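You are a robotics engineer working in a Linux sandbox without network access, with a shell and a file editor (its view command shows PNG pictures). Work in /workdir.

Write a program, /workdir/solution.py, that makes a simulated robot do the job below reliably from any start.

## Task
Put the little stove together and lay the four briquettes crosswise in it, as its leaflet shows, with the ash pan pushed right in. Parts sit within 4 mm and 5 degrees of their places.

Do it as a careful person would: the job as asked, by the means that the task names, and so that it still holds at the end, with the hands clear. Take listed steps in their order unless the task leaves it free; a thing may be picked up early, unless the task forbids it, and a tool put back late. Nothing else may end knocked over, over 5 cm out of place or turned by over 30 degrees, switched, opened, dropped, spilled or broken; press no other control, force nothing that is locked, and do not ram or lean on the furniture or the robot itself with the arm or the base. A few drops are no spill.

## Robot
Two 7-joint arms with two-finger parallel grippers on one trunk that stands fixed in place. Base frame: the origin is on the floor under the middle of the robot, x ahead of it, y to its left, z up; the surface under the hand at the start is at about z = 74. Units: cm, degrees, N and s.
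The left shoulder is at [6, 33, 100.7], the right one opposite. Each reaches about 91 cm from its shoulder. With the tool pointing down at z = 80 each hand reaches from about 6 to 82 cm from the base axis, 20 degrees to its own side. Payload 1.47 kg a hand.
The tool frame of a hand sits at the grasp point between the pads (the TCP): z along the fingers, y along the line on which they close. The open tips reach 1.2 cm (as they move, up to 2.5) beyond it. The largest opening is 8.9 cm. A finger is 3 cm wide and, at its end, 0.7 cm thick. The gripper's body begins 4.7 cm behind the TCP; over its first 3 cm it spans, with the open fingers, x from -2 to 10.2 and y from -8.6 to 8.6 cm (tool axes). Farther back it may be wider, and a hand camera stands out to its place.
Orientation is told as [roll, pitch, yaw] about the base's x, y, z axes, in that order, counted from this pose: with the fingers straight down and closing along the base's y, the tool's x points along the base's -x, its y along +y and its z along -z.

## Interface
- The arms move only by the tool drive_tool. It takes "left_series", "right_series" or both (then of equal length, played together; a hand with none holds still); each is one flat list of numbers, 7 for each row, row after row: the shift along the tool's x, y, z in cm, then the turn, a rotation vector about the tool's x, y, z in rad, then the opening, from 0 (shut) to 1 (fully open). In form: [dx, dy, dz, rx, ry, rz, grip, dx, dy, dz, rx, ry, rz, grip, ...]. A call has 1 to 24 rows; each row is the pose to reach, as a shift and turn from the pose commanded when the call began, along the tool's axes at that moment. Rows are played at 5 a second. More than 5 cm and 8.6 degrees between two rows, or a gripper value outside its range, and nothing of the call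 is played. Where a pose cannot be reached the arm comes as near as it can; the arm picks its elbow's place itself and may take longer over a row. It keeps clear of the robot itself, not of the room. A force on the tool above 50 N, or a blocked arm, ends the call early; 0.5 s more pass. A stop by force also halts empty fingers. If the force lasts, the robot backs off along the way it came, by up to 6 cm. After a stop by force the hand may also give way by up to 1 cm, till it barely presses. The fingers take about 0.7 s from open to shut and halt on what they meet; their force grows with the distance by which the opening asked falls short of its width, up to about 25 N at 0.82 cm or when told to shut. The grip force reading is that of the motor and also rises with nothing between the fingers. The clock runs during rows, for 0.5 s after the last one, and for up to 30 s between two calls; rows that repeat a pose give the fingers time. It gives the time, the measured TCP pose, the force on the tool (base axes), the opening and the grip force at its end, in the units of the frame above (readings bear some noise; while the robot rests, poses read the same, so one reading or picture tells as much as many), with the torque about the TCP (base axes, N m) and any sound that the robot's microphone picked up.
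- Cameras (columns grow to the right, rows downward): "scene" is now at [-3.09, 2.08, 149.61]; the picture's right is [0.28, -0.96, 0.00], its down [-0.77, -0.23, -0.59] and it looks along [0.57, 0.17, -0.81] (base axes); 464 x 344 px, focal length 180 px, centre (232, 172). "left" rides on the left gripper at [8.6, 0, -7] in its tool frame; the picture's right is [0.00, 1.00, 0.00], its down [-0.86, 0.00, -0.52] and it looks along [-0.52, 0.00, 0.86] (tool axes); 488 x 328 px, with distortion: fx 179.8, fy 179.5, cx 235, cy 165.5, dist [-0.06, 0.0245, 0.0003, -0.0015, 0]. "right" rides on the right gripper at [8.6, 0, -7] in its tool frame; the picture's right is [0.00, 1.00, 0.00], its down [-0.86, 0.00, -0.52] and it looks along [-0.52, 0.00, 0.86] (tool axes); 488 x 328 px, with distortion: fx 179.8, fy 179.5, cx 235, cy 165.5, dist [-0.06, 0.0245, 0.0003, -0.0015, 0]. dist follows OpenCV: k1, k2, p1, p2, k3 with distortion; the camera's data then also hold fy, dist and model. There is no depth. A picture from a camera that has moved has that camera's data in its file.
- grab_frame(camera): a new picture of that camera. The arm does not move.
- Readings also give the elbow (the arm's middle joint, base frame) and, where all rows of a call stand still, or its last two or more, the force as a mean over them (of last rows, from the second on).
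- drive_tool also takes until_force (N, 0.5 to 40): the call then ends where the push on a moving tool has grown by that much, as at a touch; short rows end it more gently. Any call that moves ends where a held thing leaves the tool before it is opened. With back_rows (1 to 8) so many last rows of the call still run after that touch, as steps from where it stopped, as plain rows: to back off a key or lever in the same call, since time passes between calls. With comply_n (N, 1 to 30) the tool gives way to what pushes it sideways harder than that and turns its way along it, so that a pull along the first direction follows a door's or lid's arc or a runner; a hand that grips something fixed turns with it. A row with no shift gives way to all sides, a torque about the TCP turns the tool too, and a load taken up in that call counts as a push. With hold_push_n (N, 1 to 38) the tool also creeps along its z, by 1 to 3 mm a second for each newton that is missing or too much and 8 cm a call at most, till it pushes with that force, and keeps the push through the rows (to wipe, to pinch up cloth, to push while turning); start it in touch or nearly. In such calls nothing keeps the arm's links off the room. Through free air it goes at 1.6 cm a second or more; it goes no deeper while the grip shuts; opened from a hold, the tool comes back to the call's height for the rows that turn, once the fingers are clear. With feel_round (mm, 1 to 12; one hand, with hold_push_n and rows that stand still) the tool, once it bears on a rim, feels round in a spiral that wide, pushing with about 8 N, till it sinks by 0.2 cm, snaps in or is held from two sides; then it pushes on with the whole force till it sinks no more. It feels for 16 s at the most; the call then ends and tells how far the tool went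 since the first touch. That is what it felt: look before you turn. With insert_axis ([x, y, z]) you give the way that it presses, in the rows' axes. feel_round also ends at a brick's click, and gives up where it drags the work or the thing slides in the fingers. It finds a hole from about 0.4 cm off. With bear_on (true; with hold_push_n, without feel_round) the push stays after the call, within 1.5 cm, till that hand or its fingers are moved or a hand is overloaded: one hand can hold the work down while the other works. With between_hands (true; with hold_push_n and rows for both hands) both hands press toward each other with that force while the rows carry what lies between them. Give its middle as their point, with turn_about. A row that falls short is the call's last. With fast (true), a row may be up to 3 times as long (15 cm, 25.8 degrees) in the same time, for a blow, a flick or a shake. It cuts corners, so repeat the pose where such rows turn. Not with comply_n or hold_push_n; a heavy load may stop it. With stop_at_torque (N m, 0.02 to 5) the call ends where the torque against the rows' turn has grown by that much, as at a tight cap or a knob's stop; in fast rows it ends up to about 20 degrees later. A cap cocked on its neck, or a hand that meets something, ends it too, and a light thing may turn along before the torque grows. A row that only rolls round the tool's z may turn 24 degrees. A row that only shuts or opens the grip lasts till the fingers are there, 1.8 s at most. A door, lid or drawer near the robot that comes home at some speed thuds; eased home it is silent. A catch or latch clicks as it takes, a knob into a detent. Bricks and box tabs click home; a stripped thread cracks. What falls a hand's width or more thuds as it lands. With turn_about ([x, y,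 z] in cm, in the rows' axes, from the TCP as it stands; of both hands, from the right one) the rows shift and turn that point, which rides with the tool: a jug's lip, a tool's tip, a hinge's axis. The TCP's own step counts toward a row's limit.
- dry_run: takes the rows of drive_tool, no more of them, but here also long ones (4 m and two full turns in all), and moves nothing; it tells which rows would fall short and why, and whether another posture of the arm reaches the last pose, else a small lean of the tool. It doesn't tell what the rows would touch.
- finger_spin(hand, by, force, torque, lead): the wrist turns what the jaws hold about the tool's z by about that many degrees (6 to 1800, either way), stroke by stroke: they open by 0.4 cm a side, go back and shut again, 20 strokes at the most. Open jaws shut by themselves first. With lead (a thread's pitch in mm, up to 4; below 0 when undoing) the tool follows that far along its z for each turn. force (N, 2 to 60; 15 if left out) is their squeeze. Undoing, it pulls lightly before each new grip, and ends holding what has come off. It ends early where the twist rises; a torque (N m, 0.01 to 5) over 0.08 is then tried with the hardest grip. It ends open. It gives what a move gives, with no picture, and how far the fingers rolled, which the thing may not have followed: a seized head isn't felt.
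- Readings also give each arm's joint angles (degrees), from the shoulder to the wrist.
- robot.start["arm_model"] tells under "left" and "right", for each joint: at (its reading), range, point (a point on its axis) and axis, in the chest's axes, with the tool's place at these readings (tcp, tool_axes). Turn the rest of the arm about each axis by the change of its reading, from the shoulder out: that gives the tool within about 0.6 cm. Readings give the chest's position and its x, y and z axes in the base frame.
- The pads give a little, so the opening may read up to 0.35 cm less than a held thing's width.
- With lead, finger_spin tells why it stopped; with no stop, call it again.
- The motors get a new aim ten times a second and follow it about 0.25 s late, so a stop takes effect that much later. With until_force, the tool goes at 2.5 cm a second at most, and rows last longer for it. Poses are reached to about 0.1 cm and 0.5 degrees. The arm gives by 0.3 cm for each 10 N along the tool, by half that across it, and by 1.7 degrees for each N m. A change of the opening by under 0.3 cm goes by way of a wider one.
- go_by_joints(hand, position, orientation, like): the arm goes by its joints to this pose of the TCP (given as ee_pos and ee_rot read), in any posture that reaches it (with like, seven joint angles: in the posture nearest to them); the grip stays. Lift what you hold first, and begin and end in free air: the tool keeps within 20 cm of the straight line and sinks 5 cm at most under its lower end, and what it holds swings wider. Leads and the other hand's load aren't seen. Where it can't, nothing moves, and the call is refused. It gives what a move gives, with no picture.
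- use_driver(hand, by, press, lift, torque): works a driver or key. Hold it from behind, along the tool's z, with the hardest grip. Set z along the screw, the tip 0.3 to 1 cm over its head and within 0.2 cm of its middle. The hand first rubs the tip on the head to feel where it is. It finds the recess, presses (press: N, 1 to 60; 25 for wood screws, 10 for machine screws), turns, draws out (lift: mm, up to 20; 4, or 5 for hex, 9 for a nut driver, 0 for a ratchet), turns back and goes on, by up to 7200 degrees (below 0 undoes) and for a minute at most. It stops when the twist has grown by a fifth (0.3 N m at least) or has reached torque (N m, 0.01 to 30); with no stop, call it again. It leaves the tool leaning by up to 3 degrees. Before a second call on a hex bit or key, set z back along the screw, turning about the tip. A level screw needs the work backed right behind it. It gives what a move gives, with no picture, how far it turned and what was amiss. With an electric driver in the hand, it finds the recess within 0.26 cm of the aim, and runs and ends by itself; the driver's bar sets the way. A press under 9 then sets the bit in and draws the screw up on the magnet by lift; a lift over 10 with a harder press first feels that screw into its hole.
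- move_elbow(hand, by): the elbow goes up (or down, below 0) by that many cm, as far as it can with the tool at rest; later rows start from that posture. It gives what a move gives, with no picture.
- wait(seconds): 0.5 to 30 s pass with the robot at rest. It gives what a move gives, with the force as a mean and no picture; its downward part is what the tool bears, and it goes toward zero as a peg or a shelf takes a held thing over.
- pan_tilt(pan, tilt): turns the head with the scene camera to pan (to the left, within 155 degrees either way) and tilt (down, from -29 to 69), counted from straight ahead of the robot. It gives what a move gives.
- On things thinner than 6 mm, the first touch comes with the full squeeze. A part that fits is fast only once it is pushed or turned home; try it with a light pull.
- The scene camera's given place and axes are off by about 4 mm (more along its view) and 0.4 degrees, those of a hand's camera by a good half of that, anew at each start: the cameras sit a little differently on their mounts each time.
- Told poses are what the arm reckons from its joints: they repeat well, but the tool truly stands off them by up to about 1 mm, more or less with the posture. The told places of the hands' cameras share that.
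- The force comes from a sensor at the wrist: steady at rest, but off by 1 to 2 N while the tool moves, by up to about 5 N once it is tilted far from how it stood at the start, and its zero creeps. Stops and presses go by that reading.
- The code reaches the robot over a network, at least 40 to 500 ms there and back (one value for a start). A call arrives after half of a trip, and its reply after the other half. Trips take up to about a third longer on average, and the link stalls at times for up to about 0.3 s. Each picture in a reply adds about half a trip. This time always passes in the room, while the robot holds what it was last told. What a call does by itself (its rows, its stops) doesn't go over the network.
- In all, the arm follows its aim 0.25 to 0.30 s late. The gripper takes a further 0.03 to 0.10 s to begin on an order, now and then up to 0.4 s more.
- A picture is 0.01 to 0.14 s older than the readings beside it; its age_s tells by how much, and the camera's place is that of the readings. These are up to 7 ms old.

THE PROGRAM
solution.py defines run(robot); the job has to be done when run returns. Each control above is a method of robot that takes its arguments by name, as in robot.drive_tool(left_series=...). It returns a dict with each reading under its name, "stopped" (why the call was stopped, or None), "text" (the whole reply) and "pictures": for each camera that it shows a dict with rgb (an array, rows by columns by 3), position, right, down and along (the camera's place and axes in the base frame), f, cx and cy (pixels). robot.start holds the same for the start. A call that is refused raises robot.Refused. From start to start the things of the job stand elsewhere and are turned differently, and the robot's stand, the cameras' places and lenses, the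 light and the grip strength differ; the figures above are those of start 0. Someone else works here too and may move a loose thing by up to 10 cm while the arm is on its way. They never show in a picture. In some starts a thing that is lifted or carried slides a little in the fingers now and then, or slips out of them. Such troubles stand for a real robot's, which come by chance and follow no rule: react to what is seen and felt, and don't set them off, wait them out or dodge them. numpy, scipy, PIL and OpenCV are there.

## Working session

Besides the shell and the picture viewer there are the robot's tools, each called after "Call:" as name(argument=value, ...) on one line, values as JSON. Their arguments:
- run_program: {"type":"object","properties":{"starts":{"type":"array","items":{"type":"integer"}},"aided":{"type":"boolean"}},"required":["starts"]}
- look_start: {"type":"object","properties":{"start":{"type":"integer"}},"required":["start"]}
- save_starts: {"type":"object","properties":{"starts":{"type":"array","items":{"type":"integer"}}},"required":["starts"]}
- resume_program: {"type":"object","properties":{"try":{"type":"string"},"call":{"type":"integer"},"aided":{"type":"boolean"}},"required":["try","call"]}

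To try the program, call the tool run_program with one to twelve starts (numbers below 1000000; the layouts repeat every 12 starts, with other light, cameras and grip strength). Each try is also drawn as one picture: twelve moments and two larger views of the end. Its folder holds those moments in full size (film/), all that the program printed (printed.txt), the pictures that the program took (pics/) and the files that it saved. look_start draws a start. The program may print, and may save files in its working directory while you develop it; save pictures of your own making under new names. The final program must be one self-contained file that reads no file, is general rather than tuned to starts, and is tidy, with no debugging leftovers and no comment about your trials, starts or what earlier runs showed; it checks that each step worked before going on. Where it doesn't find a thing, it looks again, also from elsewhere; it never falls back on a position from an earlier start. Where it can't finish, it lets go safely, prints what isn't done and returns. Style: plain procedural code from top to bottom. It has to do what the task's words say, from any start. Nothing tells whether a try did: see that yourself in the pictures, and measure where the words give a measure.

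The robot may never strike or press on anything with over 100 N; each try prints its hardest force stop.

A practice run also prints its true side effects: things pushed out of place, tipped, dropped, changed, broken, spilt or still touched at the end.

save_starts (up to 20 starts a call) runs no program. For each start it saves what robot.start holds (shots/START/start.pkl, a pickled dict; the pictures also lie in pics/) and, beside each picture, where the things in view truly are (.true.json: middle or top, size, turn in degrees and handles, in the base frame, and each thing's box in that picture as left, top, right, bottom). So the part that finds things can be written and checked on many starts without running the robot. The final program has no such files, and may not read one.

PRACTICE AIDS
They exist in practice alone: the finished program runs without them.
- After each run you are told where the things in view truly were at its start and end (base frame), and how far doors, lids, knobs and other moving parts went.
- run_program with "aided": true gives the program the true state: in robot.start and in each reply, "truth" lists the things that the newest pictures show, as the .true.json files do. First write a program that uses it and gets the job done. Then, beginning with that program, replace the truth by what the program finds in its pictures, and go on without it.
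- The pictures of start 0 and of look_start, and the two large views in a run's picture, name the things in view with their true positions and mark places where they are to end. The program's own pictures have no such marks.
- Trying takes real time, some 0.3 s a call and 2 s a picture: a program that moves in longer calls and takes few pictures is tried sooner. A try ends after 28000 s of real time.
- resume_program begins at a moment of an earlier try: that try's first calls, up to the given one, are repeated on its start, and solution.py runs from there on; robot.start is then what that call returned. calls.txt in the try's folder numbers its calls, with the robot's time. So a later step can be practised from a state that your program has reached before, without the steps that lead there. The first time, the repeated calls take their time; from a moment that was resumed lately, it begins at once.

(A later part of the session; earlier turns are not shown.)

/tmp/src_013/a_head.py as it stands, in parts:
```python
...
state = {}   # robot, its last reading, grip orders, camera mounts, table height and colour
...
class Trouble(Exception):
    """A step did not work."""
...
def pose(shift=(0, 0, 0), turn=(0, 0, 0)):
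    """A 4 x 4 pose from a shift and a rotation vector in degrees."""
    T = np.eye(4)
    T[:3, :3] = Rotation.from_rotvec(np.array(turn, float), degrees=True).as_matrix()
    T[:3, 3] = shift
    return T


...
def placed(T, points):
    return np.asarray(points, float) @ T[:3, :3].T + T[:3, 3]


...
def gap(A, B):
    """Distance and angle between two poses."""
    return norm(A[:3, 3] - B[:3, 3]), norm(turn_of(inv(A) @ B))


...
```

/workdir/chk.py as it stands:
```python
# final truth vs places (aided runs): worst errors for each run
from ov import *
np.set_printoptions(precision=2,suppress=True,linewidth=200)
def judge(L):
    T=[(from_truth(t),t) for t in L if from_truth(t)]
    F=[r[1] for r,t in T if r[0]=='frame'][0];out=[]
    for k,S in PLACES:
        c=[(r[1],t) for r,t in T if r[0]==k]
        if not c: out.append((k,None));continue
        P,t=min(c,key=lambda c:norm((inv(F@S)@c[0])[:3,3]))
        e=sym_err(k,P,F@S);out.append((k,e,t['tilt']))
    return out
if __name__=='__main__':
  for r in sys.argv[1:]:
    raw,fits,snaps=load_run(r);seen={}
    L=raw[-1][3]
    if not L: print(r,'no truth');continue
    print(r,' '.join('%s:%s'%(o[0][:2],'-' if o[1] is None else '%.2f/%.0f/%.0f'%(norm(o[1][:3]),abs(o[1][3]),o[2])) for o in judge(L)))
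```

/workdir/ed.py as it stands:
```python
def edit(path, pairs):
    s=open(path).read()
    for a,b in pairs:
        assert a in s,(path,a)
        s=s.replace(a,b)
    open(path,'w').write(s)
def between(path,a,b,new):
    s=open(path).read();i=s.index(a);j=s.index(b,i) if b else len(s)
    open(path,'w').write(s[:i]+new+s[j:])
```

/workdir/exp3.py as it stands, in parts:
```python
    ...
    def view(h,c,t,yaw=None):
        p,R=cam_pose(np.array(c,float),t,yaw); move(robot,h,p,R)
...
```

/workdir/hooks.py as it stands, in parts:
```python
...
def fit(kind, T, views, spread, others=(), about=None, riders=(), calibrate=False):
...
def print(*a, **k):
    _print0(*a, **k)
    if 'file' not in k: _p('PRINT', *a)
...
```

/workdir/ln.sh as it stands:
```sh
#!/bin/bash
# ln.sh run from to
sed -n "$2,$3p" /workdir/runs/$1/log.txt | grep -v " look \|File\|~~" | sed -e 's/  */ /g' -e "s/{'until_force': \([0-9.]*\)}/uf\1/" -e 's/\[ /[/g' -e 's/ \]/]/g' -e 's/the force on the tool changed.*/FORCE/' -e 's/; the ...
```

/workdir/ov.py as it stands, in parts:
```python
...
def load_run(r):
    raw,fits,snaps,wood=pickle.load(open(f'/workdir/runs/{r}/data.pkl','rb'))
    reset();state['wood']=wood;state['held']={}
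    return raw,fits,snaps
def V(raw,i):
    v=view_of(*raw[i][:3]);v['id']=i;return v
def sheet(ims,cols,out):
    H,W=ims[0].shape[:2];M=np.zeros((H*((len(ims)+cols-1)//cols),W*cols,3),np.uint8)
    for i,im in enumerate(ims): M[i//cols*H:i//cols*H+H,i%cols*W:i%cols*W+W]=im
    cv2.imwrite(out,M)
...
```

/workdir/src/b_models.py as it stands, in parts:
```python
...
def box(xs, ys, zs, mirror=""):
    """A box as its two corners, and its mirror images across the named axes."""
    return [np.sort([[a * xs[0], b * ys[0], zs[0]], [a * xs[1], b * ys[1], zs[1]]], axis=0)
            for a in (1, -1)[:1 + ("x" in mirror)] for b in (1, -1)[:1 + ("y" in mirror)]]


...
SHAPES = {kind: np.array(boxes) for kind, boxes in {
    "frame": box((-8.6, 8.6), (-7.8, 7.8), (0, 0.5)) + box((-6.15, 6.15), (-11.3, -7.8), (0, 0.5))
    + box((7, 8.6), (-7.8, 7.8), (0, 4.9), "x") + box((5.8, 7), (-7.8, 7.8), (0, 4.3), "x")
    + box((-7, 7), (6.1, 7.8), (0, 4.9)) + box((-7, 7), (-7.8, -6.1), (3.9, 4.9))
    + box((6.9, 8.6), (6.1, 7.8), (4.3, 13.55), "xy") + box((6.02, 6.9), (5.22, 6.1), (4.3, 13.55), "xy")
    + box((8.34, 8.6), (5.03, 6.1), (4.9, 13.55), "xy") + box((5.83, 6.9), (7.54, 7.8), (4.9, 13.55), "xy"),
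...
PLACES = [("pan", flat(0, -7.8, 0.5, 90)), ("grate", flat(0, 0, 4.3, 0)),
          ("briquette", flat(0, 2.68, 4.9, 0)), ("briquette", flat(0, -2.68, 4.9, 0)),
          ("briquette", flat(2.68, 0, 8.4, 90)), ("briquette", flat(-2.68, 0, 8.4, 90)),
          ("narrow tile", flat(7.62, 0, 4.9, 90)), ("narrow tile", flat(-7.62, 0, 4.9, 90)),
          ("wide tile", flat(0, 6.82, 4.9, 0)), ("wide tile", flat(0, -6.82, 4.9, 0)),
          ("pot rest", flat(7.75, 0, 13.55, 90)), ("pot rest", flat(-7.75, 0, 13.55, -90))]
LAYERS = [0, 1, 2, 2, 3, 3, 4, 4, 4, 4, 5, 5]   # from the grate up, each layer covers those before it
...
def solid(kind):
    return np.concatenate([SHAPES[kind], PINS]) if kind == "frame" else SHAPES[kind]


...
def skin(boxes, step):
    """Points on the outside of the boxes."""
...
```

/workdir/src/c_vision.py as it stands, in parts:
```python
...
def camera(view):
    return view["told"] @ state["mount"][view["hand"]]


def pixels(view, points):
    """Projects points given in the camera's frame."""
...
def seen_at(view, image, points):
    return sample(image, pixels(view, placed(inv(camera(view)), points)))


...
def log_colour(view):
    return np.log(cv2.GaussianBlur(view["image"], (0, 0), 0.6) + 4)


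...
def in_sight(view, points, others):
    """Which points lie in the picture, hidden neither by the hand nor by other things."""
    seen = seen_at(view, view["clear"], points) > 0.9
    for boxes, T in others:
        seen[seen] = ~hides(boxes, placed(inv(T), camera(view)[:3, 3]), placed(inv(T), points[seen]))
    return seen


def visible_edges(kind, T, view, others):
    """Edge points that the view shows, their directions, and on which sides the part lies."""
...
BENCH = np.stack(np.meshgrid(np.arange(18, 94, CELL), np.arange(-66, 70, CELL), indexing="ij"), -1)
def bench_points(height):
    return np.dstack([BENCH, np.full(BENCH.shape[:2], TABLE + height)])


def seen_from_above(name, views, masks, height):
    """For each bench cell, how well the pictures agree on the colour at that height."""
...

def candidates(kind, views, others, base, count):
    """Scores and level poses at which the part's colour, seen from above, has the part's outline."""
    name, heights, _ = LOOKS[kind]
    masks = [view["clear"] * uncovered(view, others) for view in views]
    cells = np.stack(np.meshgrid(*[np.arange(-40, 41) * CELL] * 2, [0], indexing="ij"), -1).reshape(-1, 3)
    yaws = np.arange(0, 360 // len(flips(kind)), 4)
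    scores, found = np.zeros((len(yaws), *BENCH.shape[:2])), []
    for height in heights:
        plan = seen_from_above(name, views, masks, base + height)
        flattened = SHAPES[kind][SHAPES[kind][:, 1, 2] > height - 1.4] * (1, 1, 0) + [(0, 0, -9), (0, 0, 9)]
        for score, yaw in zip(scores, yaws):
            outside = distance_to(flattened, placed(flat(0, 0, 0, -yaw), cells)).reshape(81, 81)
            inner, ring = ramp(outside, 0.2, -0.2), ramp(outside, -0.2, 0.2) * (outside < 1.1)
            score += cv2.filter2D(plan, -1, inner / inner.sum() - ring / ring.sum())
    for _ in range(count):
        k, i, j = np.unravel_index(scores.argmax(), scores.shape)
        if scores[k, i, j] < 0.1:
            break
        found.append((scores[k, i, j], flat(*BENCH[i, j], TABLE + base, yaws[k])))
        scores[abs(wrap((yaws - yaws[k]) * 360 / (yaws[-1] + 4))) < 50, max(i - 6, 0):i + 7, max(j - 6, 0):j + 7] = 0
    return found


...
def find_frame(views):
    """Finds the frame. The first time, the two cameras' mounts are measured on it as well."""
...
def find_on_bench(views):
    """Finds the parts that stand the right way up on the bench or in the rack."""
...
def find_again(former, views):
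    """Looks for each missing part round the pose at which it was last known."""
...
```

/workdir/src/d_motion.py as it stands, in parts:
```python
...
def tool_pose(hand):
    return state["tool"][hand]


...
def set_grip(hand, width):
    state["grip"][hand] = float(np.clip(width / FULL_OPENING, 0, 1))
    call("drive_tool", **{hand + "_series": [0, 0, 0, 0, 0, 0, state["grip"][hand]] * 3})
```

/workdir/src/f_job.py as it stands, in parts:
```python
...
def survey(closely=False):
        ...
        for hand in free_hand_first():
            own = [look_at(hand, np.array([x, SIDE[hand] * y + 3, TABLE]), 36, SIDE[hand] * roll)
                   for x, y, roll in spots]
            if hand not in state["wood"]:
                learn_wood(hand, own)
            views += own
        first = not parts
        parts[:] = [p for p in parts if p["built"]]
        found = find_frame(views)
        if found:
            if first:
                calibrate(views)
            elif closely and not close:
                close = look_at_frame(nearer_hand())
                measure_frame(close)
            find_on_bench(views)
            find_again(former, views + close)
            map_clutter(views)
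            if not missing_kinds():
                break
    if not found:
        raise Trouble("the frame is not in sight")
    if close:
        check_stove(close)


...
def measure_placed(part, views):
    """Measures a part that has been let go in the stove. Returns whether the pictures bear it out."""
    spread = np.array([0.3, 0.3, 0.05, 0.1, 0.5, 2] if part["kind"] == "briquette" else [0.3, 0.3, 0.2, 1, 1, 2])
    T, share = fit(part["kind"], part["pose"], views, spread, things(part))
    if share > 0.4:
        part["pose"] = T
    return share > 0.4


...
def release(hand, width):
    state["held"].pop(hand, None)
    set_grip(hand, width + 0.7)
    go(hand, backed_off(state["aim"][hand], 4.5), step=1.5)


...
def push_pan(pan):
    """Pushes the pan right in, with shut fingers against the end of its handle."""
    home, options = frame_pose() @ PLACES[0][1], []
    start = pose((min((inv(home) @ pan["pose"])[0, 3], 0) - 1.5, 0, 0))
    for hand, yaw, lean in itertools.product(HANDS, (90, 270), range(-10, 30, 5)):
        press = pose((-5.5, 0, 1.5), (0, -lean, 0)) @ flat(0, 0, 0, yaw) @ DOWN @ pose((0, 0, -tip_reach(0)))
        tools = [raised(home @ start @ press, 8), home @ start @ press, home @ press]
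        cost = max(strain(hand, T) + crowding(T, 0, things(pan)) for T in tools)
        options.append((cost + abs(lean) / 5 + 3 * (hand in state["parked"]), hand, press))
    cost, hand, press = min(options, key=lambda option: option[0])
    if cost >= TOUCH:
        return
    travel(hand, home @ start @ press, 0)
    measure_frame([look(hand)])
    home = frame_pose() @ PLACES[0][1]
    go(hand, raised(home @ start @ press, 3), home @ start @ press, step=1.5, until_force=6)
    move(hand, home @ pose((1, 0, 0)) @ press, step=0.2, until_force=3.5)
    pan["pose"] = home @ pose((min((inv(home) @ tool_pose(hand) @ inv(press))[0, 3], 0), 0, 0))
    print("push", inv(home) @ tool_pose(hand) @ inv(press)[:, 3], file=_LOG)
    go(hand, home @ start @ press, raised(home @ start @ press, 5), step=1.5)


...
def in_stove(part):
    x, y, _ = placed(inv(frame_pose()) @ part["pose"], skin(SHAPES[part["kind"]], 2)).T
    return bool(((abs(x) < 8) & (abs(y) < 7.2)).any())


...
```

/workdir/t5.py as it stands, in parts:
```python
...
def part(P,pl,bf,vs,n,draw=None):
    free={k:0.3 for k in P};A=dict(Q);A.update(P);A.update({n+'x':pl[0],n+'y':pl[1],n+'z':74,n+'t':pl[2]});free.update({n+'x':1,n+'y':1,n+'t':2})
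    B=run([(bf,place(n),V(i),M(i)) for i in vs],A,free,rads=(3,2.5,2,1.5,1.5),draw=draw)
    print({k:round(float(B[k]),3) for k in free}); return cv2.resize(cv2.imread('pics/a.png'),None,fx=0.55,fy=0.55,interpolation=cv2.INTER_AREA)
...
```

View /workdir/pics/m.png

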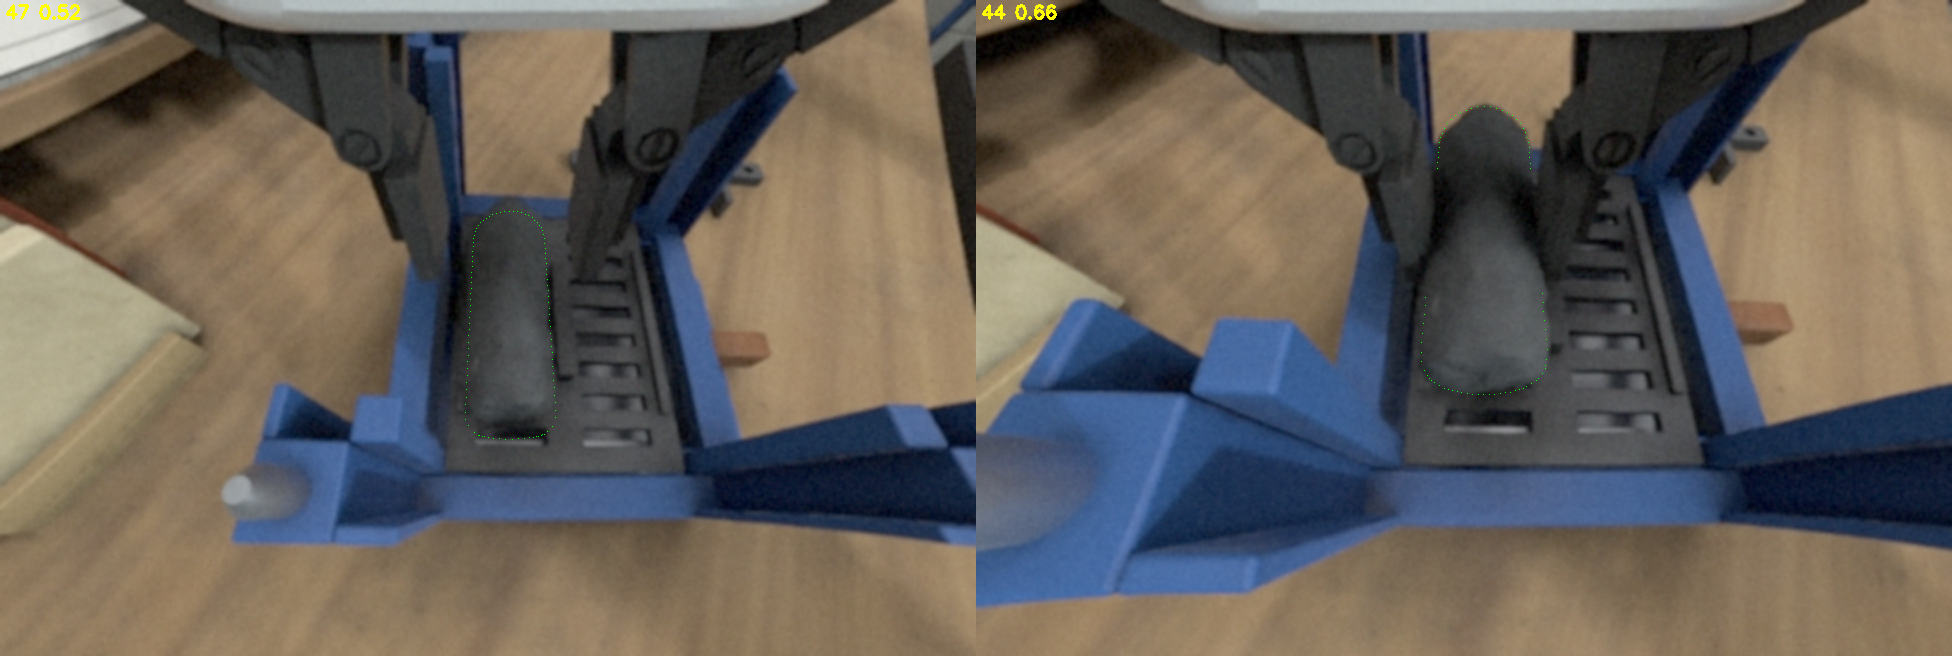

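```bash
cd /workdir && ./ln.sh 015_start17 300 322 | grep -v "op 8.8" | cut -c1-180; grep -n "look" runs/015_start17/log.txt | sed -n 55,75p | awk '{print $NF}' | tr '\n' ' '; python - <<'E'
import sys; sys.argv=['']
from ov import *
raw,fits,snaps=load_run('015_start17')
f=fits[48];print(f['who'],f['ids'])
E
```

```text
 568.0 fit48 frame frame share 0.88 moved [0.01 0.01 -0.02] [0.12 -0.05 0.03] ERR [-0.09 0. -0.01] -0.5 tilt 0.1/0
 568.0 >> check_stove 
 568.0 fit49 placed pan share 0.56 moved [0.53 -0.09 -0.01] [-0.4 -0.28 -0.06] ERR [-0. 0.03 -0.04] -0.5 tilt 0.5/0
 568.0 off_place 0 pan 0.09 0.5
 568.0 fit50 placed grate share 0.64 moved [-0.03 0.01 0.05] [0.87 -0.35 -0.14] ERR [0.09 -0.07 0.01] -0.4 tilt 1.1/0
 568.0 off_place 1 grate 0.14 1.0
54 55 56 57 58 59 60 61 62 63 64 65 66 67 68 69 70 71 72 73 74 measure_frame [66, 67, 68, 69, 70]
```

```bash
cd /workdir && python ov.py 015_start17 3 1.3 v66 v67 v68 v69 v70 v63
```

```text
(no output)
```

View /workdir/pics/m.png

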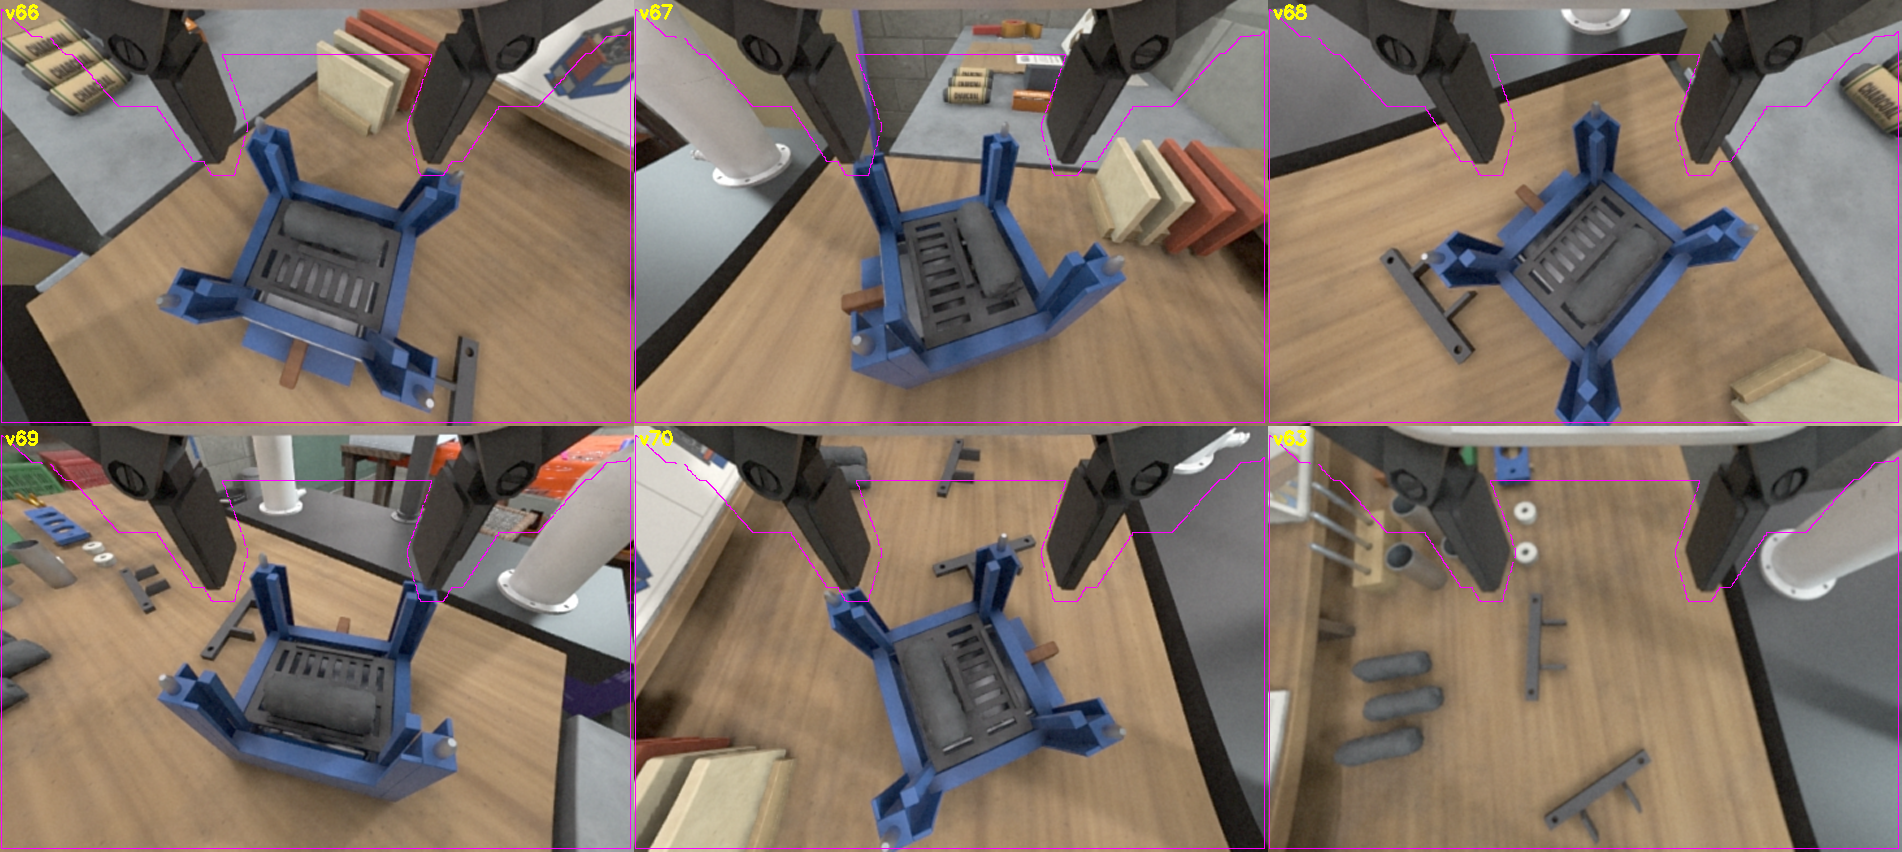

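```bash
cd /workdir && cat > /tmp/c1.py <<'E'
import sys; sys.path.insert(0,'/workdir')
from ov import *
ims=[]
for r,ids in (('015_start17',None),('015_start13',None),('015_start14',None),('015_start18',None)):
    raw,fits,snaps=load_run(r)
    f=[f for f in fits if f['who']=='measure_placed' and f['kind']=='briquette'][1 if r!='015_start17' else 0]
    v=V(raw,f['ids'][-1]);L=np.log(cv2.GaussianBlur(v['image'],(0,0),1.5)+4)-state['wood'][v['hand']]
    rr,g,b=np.moveaxis(L,2,0);warm=rr-b;green=g-(rr+b)/2;light=np.log(v['image'].mean(2)+4)
    c=pixels(v,placed(inv(camera(v))@f['T'],(0,0,1.75))).astype(int);sl=np.s_[max(c[1]-90,0):max(c[1]-90,0)+180,c[0]-80:c[0]+80]
    def n(a,w): a=a[sl];m=np.median(a[70:110,70:90]);return np.clip(128+(a-m)/w*128,0,255).astype(np.uint8)
    ims+=[cv2.cvtColor(cv2.resize(cv2.rotate(x,cv2.ROTATE_180),None,fx=2,fy=2),cv2.COLOR_GRAY2BGR) for x in (n(light,0.6),n(warm,0.15),n(green,0.05))]
sheet(ims,6,'/workdir/pics/m.png')
E
python /tmp/c1.py
```

```text
(no output)
```

View /workdir/pics/m.png

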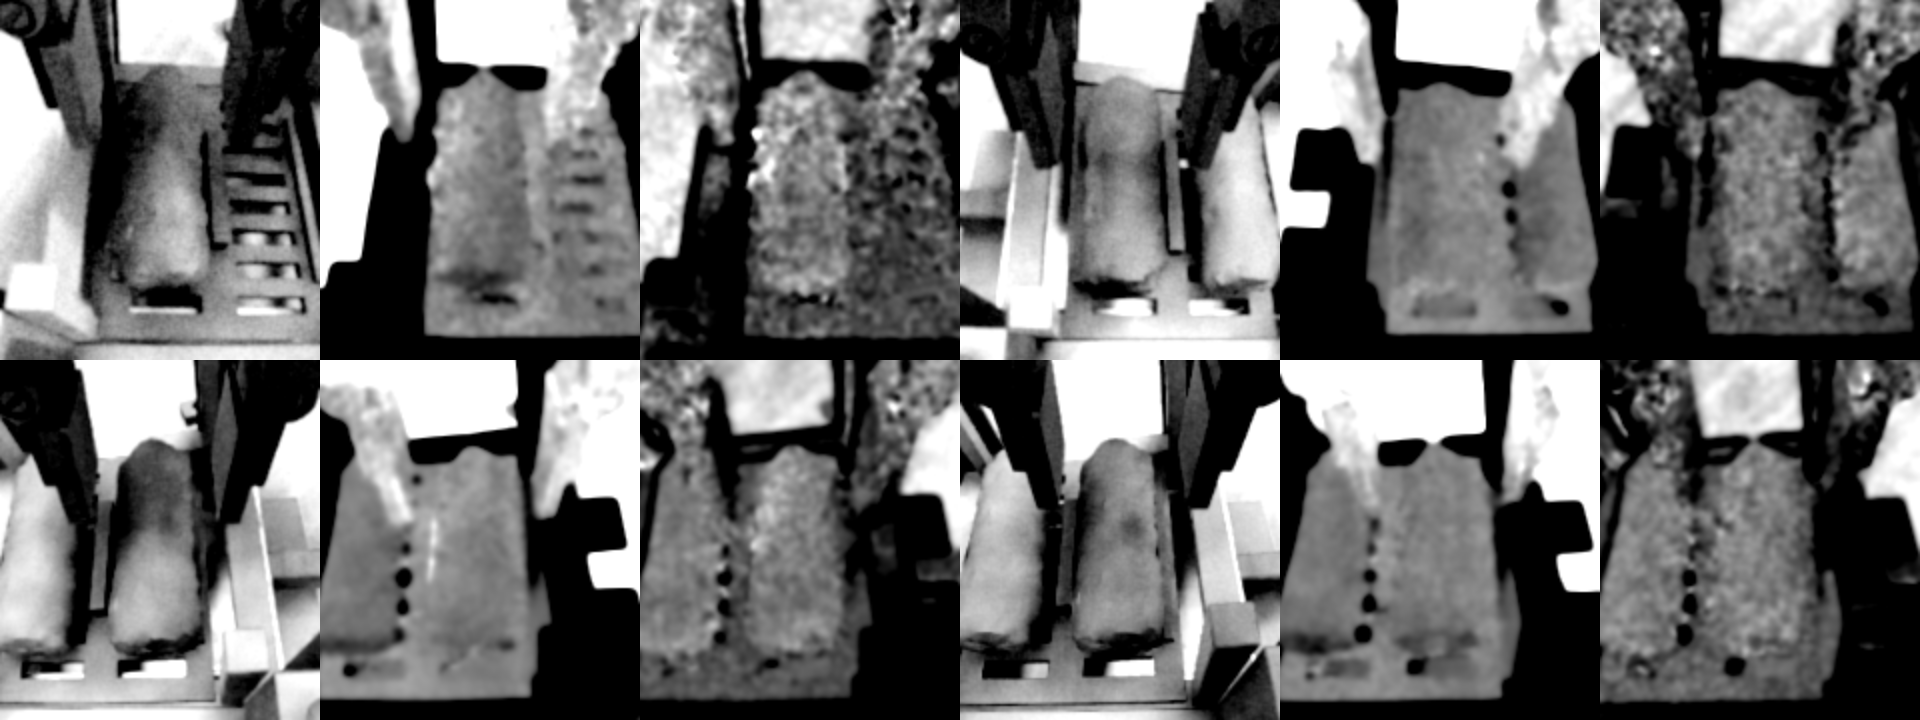

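```bash
cd /workdir && cat > t24.py <<'E'
# placed-briquette fit variants: error of the fitted pose relative to frame, against the truth
from ov import *
np.set_printoptions(precision=2,suppress=True,linewidth=200)
def near(L,kind,T):
    return min((r[1] for r in map(from_truth,L) if r and r[0]==kind),key=lambda P:norm(P[:3,3]-T[:3,3]))
def masked(v,T,others):
    g=[o for o in others if o[0].shape==SHAPES['grate'].shape]
    if not g: return v
    P,D,S=visible_edges('grate',g[0][1],v,[*others,(solid('briquette'),T)])
    m=np.ones(v['clear'].shape,np.uint8)
    for a,b in zip(*[np.rint(pixels(v,placed(inv(camera(v))@g[0][1],P+s*D))).astype(int) for s in (-.15,.15)]): cv2.line(m,tuple(a.tolist()),tuple(b.tolist()),0,3)
    return {**v,'clear':v['clear']*m}
VAR={'cur':(lambda T,vs,o:fit('briquette',T,vs,np.array([.3,.3,.05,.1,.5,2]),o)),
 'tight':(lambda T,vs,o:fit('briquette',T,vs,np.array([.05,.25,.03,.1,.3,1]),o)),
 'mask':(lambda T,vs,o:fit('briquette',T,[masked(v,T,o) for v in vs],np.array([.05,.25,.03,.1,.3,1]),o))}
res={}
for r in sys.argv[1:]:
    raw,fits,snaps=load_run(r);n=0
    for i,f in enumerate(fits):
        if f['kind']!='briquette' or f['who'] not in('measure_placed','build_in'): continue
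        state['mount']=f['mount'];vs=[V(raw,j) for j in f['ids']];L=raw[f['ids'][-1]][3]
        F=[g for g in fits[:i] if g['kind']=='frame'][-1]['R']
        c=min((t for t in L if t['name']=='test briquette'),key=lambda t:norm(np.array(t['centre'])-placed(f['T'],(0,0,1.75))))
        true=placed(F@inv(near(L,'frame',F)),c['centre']);low=f['T'][2,3]<81
        for name,g in VAR.items():
            for sh in (0,.45,-.45):
                T0=f['T']@pose((0,placed(inv(f['T']),true)[1]*(sh!=0)+sh,0));T,s=g(T0,vs,f['others'])
                res.setdefault((name,'low' if low else 'up',len(vs),sh!=0),[]).append((*abs(placed(inv(T),true)[:2]),s))
for k in sorted(res):
    a=np.array(res[k]);print(k,len(a),'err x',np.percentile(a[:,0],[50,90,100]),'y',np.percentile(a[:,1],[50,90,100]),'n>.25:',(a[:,1]>.25).sum(),'share',np.percentile(a[:,2],[0,10,50]))
E
OMP_NUM_THREADS=1 python t24.py 013_start{0,1,2,3,4,5,6,7,8,9,10,11} 014_start{3,6,11} 015_start{13,14,15,16,17,18}
```

```text
('cur', 'low', 1, False) 43 err x [0.12 0.33 0.66] y [0.03 0.1  0.59] n>.25: 1 share [0.52 0.61 0.72]
('cur', 'low', 1, True) 86 err x [0.13 0.36 0.66] y [0.07 0.25 0.64] n>.25: 9 share [0.34 0.51 0.72]
('cur', 'low', 5, False) 3 err x [0.18 0.27 0.29] y [0.03 0.05 0.06] n>.25: 0 share [0.76 0.77 0.78]
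('cur', 'low', 5, True) 6 err x [0.19 0.28 0.29] y [0.04 0.06 0.07] n>.25: 0 share [0.76 0.76 0.78]
('cur', 'up', 1, False) 39 err x [0.12 0.22 0.34] y [0.04 0.1  0.16] n>.25: 0 share [0.57 0.61 0.72]
('cur', 'up', 1, True) 78 err x [0.12 0.24 0.34] y [0.05 0.12 0.19] n>.25: 0 share [0.53 0.59 0.71]
('cur', 'up', 5, False) 32 err x [0.05 0.08 0.15] y [0.04 0.12 0.17] n>.25: 0 share [0.67 0.69 0.76]
('cur', 'up', 5, True) 64 err x [0.05 0.08 0.15] y [0.05 0.12 0.19] n>.25: 0 share [0.66 0.69 0.76]
('mask', 'low', 1, False) 43 err x [0.06 0.14 0.24] y [0.05 0.1  0.13] n>.25: 0 share [0.31 0.43 0.63]
('mask', 'low', 1, True) 86 err x [0.07 0.15 0.24] y [0.16 0.31 0.45] n>.25: 21 share [0.23 0.51 0.65]
('mask', 'low', 5, False) 3 err x [0.25 0.3  0.32] y [0.04 0.09 0.11] n>.25: 0 share [0.7  0.7  0.72]
('mask', 'low', 5, True) 6 err x [0.27 0.32 0.32] y [0.05 0.12 0.13] n>.25: 0 share [0.68 0.69 0.76]
('mask', 'up', 1, False) 39 err x [0.08 0.18 0.24] y [0.03 0.1  0.11] n>.25: 0 share [0.53 0.6  0.71]
('mask', 'up', 1, True) 78 err x [0.08 0.18 0.25] y [0.08 0.15 0.23] n>.25: 0 share [0.5  0.56 0.69]
('mask', 'up', 5, False) 32 err x [0.05 0.13 0.23] y [0.04 0.12 0.17] n>.25: 0 share [0.69 0.71 0.77]
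('mask', 'up', 5, True) 64 err x [0.05 0.13 0.24] y [0.05 0.13 0.23] n>.25: 0 share [0.68 0.7  0.76]
('tight', 'low', 1, False) 43 err x [0.06 0.14 0.24] y [0.03 0.09 0.16] n>.25: 0 share [0.52 0.57 0.71]
('tight', 'low', 1, True) 86 err x [0.06 0.14 0.24] y [0.08 0.24 0.61] n>.25: 8 share [0.38 0.48 0.67]
('tight', 'low', 5, False) 3 err x [0.27 0.31 0.32] y [0.03 0.05 0.06] n>.25: 0 share [0.75 0.76 0.79]
('tight', 'low', 5, True) 6 err x [0.27 0.32 0.32] y [0.04 0.07 0.08] n>.25: 0 share [0.74 0.75 0.78]
('tight', 'up', 1, False) 39 err x [0.07 0.18 0.25] y [0.04 0.09 0.1 ] n>.25: 0 share [0.58 0.62 0.71]
('tight', 'up', 1, True) 78 err x [0.07 0.18 0.25] y [0.08 0.14 0.22] n>.25: 0 share [0.49 0.56 0.69]
('tight', 'up', 5, False) 32 err x [0.05 0.12 0.24] y [0.04 0.12 0.17] n>.25: 0 share [0.67 0.7  0.77]
('tight', 'up', 5, True) 64 err x [0.05 0.12 0.24] y [0.05 0.13 0.18] n>.25: 0 share [0.66 0.69 0.77]
```

```bash
cd /workdir && n=$(grep -n "PRINT" runs/015_start15/log.txt | head -1 | cut -d: -f1); ./ln.sh 015_start15 $((n-9)) $n; grep "found" runs/015_start15/log.txt | tail -1 | cut -c1-420; ./ln.sh 010_start7 92 100;  python t15.py 015_start{13,14,15,16,18} | cut -c1-220 | grep -v "^015_start.. wide tile \[0.[01]. 0.[01]. 0.[01]"
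```

```text
 667.0 fit166 loose pot rest share 0.85 moved [0.01 -0. -0.] [0. 0.01 -0.02] ERR [-0.12 0.01 0.04] -0.5 tilt 0.1/0
 669.7 #353 l 6 uf6 [42.5 -6.46 76.63] [-0.1 -0.4 -177.4] F [0.1 -0.5 0.3] op 3.57 
 671.3 #354 l 3 [42.48 -6.45 76.6] [0.3 -0.3 -177.5] F [0. -0.3 0.3] op 1.79 
 671.3 fit167 take pot rest share 0.88 moved [0. 0.01 0.03] [-0.16 -0.13 -0.03] ERR [-0.13 0.05 0.08] -0.5 tilt 0.3/0
 673.0 #356 l 5 [42.49 -6.48 79.68] [0.4 -0.3 -177.4] F [0.1 -0.5 -2.5] op 1.79 
 673.0 >> lower_in left 
 674.8 #357 l 5 [42.58 -6.44 94.19] [0.4 -0.4 -177.4] F [0.3 -0.6 0.2] op 0.0 
 676.4 #358 l 3 [42.57 -6.45 94.08] [0.4 -0.3 -177.4] F [0.1 -0.7 0.3] op 3.61 
 676.4 PRINT Looking again, as the pot rest slipped out of the fingers.
 728.3    found None [('fr', 52.3, 12.1, -68), ('pa', 45.1, 9.1, 22), ('gr', 52.5, 12.0, 112), ('na', 49.5, 19.3, -158), ('na', 55.2, 5.0, -157), ('wi', 58.7, 14.6, 113), ('wi', 46.0, 9.5, -68), ('po', 55.3, 5.0, 22), ('br', 54.7, 13.2, 112), ('br', 51.4, 14.7, 22), ('br', 53.5, 9.6, -159), ('br', 49.8, 11.2, -68), ('po', 42.7, -6.9, -178)]
 157.1 fit11 loose grate share 0.95 moved [0.01 0.01 0.02] [-0.01 0.04 0.04] ERR [0.06 -0.02 0.07] 0.1 tilt 0.1/0
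 160.7 #67 l 5 uf6 [52.14 35.97 77.3] [-0.1 0.3 144.2] F [0.1 0. 0.] op 3.03 
 162.6 #68 l 3 [52.14 35.95 77.32] [0. 0.3 144.1] F [-0.3 -0.4 0.1] op 0.82 
 164.0 #69 l 3 [52.05 35.92 80.23] [0. 0.2 144.2] F [-0.1 -0.1 -5.] op 0.82 
 165.9 #70 l 5 [52.12 35.93 94.82] [-0.1 0.3 144.1] F [0.1 -0.2 -5.2] op 0.82 
 165.9 fit12 held grate share 0.94 moved [0.09 -0.02 -0.12] [-0.12 -0.44 0.01] ERR [0.02 0.02 0.01] 0.1 tilt 0.3/0
 165.9 >> lower_in left 
 170.4 #72 l 13 [49.46 -3.14 95.19] [-0.2 0.5 -178.2] F [-0.1 -0.1 0.] op 0.0 stopped in row 13 (left hand): the held thing left the tool
015_start13 briquette [0.01 0.04 0.05] [(43, [0.0, 0.0, 0.0], 3), (44, [0.0, 0.0, -0.1], 3)]
015_start13 briquette [0.02 0.05 0.21] [(72, [0.0, 0.0, 0.0], 0), (73, [-0.0, -0.0, 0.2], 3)]
015_start16 briquette [0.04 0.07 0.02] [(42, [0.0, 0.0, 0.0], 1), (43, [-0.0, -0.1, -0.0], 2)]
```

```bash
cd /workdir && cat > /tmp/e2.py <<'E'
import sys; sys.path.insert(0,'/workdir')
from ed import *
edit('/workdir/src/c_vision.py',[('''def candidates(kind, views, others, base, count):''','''def map_bench(views):
    """Marks the cells of the wooden bench; things on the tables beside it are not part of the job."""
    wood = seen_from_above("wood", views, [view["clear"] for view in views], 0) > 0.4
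    labels = cv2.connectedComponents(cv2.morphologyEx(wood.astype(np.uint8), cv2.MORPH_OPEN, np.ones((5, 5))))[1]
    sizes = np.bincount(labels.ravel())[1:]
    if sizes.sum() < 5000:
        raise Trouble("the bench is not in sight")
    cells = cv2.findNonZero(np.isin(labels, 1 + np.flatnonzero(sizes > 0.1 * sizes.max())).astype(np.uint8))
    state["bench"] = cv2.fillConvexPoly(np.zeros(wood.shape, np.uint8), cv2.convexHull(cells), 1)


def candidates(kind, views, others, base, count):'''),
('''            score += cv2.filter2D(plan, -1, inner / inner.sum() - ring / ring.sum())''','''            score += cv2.filter2D(plan, -1, inner / inner.sum() - ring / ring.sum()) * state["bench"]''')])
edit('/workdir/src/f_job.py',[('''        found = find_frame(views)
''','''        map_bench(views)
        found = find_frame(views)
'''),
('[0.3, 0.3, 0.05, 0.1, 0.5, 2] if part["kind"] == "briquette"','[0.01, 0.25, 0.03, 0.1, 0.3, 1] if part["kind"] == "briquette"'),
('pose((-5.5, 0, 1.5), (0, -lean, 0))','pose((-6.1, 0, 1.5), (0, -lean, 0))'),
('''    print("push", inv(home) @ tool_pose(hand) @ inv(press)[:, 3], file=_LOG)
''',''),
('''    set_grip(hand, width + 0.7)
''','''    for play in (0.35, 0.7):
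        set_grip(hand, width + play)
''')])
E
python /tmp/e2.py; cat > /tmp/c2.py <<'E'
import sys; sys.path.insert(0,'/workdir')
from ov import *
ims=[]
for r in ['015_start%d'%s for s in range(13,19)]+['013_start%d'%s for s in (0,7,8,9,10,11)]:
    raw,fits,snaps=load_run(r);vs=[V(raw,i) for i in range(6)]
    map_bench(vs)
    P=bench_points(0);tot=0;W=1e-9
    for v in vs:
        rays=camera(v)[:3,3]-P;w=seen_at(v,v['clear'],P)*(np.maximum(rays[...,2],0)/norm(rays,axis=2))**8
        tot=tot+w[...,None]*seen_at(v,v['image'],P);W=W+w
    im=(tot/W[...,None]).clip(0,255).astype(np.uint8)[...,::-1].copy()
    im[cv2.morphologyEx(state['bench'],cv2.MORPH_GRADIENT,np.ones((2,2)))>0]=(0,255,0)
    ims.append(cv2.resize(im[::-1,::-1],None,fx=1.4,fy=1.4))
sheet(ims,4,'/workdir/pics/m.png')
E
OMP_NUM_THREADS=1 python /tmp/c2.py
```

```text
(no output)
```

View /workdir/pics/m.png

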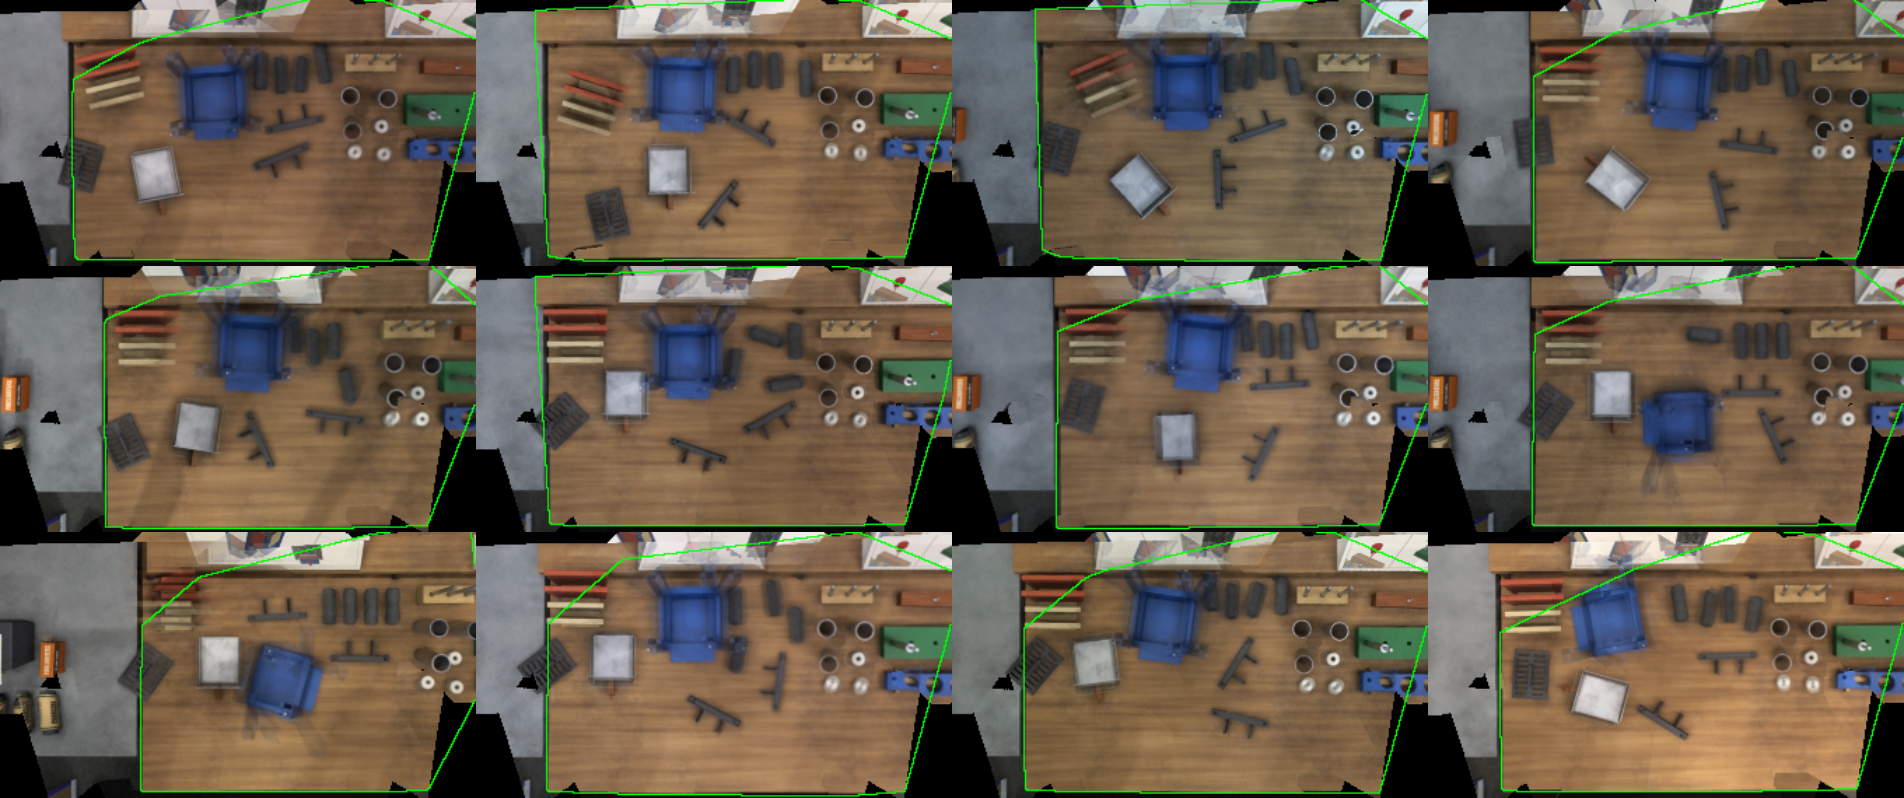

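```bash
cd /workdir && cat > /tmp/e3.py <<'E'
import sys; sys.path.insert(0,'/workdir')
from ed import *
between('/workdir/src/c_vision.py','def map_bench(views):','def candidates(','''def map_bench(views):
    """Marks the cells on and close round the wooden bench; things farther off are no part of the job."""
    wood = seen_from_above("wood", views, [view["clear"] for view in views], 0) > 0.4
    labels = cv2.connectedComponents(cv2.morphologyEx(wood.astype(np.uint8), cv2.MORPH_OPEN, np.ones((5, 5))))[1]
    sizes = np.bincount(labels.ravel())[1:]
    if sizes.sum() < 5000:
        raise Trouble("the bench is not in sight")
    cells = BENCH[np.isin(labels, 1 + np.flatnonzero(sizes > 0.1 * sizes.max()))]
    state["bench"] = ((BENCH > cells.min(0) - 11) & (BENCH < cells.max(0) + 11)).all(2)


''')
edit('/workdir/src/f_job.py',[('''            find_on_bench(views)
            find_again(former, views + close)
''','''            find_again([p for p in former if in_stove(p)], close)
            find_on_bench(views)
            find_again(former, views + close)
''')])
E
python /tmp/e3.py && ./build.sh dbg && cat > t25.py <<'E'
# share of a part at an empty place, in close views
from ov import *
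from chk import judge
np.set_printoptions(precision=2,suppress=True,linewidth=200)
for r in sys.argv[1:]:
    raw,fits,snaps=load_run(r);n=0
    for f in fits:
        if f['who']=='measure_frame' and len(f['ids'])==5 and n<2:
            n+=1;state['mount']=f['mount'];vs=[V(raw,j) for j in f['ids']];J=judge(raw[f['ids'][-1]][3]);F=f['R']
            there=[o[1] is not None and norm(o[1][:3])<1 for o in J];out=[]
            for i,(k,S) in enumerate(PLACES):
                if LAYERS[i]<=min([LAYERS[j] for j in range(12) if not there[j]]+[-1 if all(there) else 9])+1 and LAYERS[i]>0:
                    o=[(solid('frame'),F)]+[(solid(kk),F@SS) for j,(kk,SS) in enumerate(PLACES) if there[j] and j!=i];T=F@S
                    for sc in (1,.3): T,s=fit(k,T,vs,sc*np.array([.6,.6,.4,3,3,5]),o)
                    out.append('%d%s%.2f(%.1f)'%(i,'+' if there[i] else '-',s,gap(T,F@S)[0]))
            if out: print(r,*out)
E
OMP_NUM_THREADS=1 python t25.py 014_start{3,11} 015_start{13,15,17}
```

```text
1559 solution.py
014_start3 1+0.46(0.3) 2+0.59(0.4) 3+0.52(0.5) 4+0.84(0.2) 5+0.80(0.2) 6+0.73(0.2) 7+0.79(0.2) 8+0.70(0.2) 9+0.78(0.2) 10-0.20(1.0) 11-0.14(0.8)
014_start11 1+0.80(0.1) 2+0.78(0.2) 3+0.84(0.5) 4-0.34(0.5) 5-0.34(0.7) 6-0.26(0.2) 7-0.26(0.1) 8-0.25(0.3) 9-0.21(0.4)
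014_start11 1+0.81(0.1) 2+0.78(0.2) 3+0.81(0.4) 4-0.34(0.5) 5-0.34(0.7) 6-0.24(0.1) 7-0.28(0.3) 8-0.23(0.2) 9-0.22(0.4)
015_start13 1+0.78(0.2) 2+0.80(0.2) 3+0.73(0.2) 4-0.32(0.9) 5-0.30(0.9) 6-0.25(0.2) 7-0.25(0.2) 8-0.23(0.3) 9-0.24(0.3)
015_start15 1+0.43(0.7) 2+0.60(0.3) 3+0.45(0.7) 4+0.74(0.2) 5+0.83(0.1) 6+0.37(0.1) 7+0.76(0.5) 8+0.83(0.1) 9+0.68(0.2) 10+0.88(0.1) 11-0.16(0.4)
015_start17 1+0.87(0.1) 2+0.81(0.1) 3-0.59(0.5) 4-0.44(0.5) 5-0.42(0.9)
015_start17 1+0.87(0.1) 2+0.79(0.1) 3-0.68(0.8) 4-0.45(0.5) 5-0.39(0.8)
```

```bash
cd /workdir && cat > /tmp/c3.py <<'E'
import sys; sys.path.insert(0,'/workdir')
from ov import *
from chk import judge
def rough(T,vs,o):
    pts=placed(T,skin(np.array(box((-3.8,3.8),(-.7,.7),(1.5,2.6))),0.3));out=[]
    for v in vs:
        L=log_colour(v).mean(2);G=np.hypot(cv2.Sobel(L,-1,1,0),cv2.Sobel(L,-1,0,1))/8
        s=in_sight(v,pts,o)
        if s.any(): out.append(seen_at(v,G,pts)[s])
    a=np.concatenate(out);return a.mean(),(a>0.06).mean()
for r in sys.argv[1:]:
    raw,fits,snaps=load_run(r);n=0
    for f in fits:
        if f['who']=='measure_frame' and len(f['ids'])==5 and n<3:
            n+=1;state['mount']=f['mount'];vs=[V(raw,j) for j in f['ids']];J=judge(raw[f['ids'][-1]][3]);F=f['R']
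            there=[o[1] is not None and norm(o[1][:3])<1 for o in J];out=[]
            for i in (2,3,4,5):
                o=[(solid('frame'),F)]+[(solid(kk),F@SS) for j,(kk,SS) in enumerate(PLACES) if there[j] and j!=i]
                out.append('%d%s%.3f/%.2f'%(i,'+' if there[i] else '-',*rough(F@PLACES[i][1],vs,o)))
            print(r,*out)
E
OMP_NUM_THREADS=1 python /tmp/c3.py 014_start{3,11} 015_start{13,15,17}
```

```text
014_start3 2+0.081/0.48 3+0.098/0.62 4+0.034/0.12 5+0.031/0.06
014_start11 2+0.034/0.16 3+0.026/0.08 4-0.089/0.42 5-0.079/0.38
014_start11 2+0.034/0.16 3+0.023/0.04 4-0.087/0.40 5-0.076/0.38
014_start11 2+0.101/0.56 3+0.072/0.49 4+0.028/0.08 5+0.025/0.04
015_start13 2+0.023/0.01 3+0.030/0.11 4-0.078/0.36 5-0.066/0.35
015_start15 2+0.127/0.69 3+0.131/0.71 4+0.048/0.27 5+0.033/0.09
015_start17 2+0.024/0.02 3-0.142/0.73 4-0.114/0.50 5-0.088/0.45
015_start17 2+0.025/0.02 3-0.141/0.72 4-0.115/0.51 5-0.088/0.45
015_start17 2+0.025/0.02 3-0.141/0.73 4-0.111/0.50 5-0.090/0.45
```

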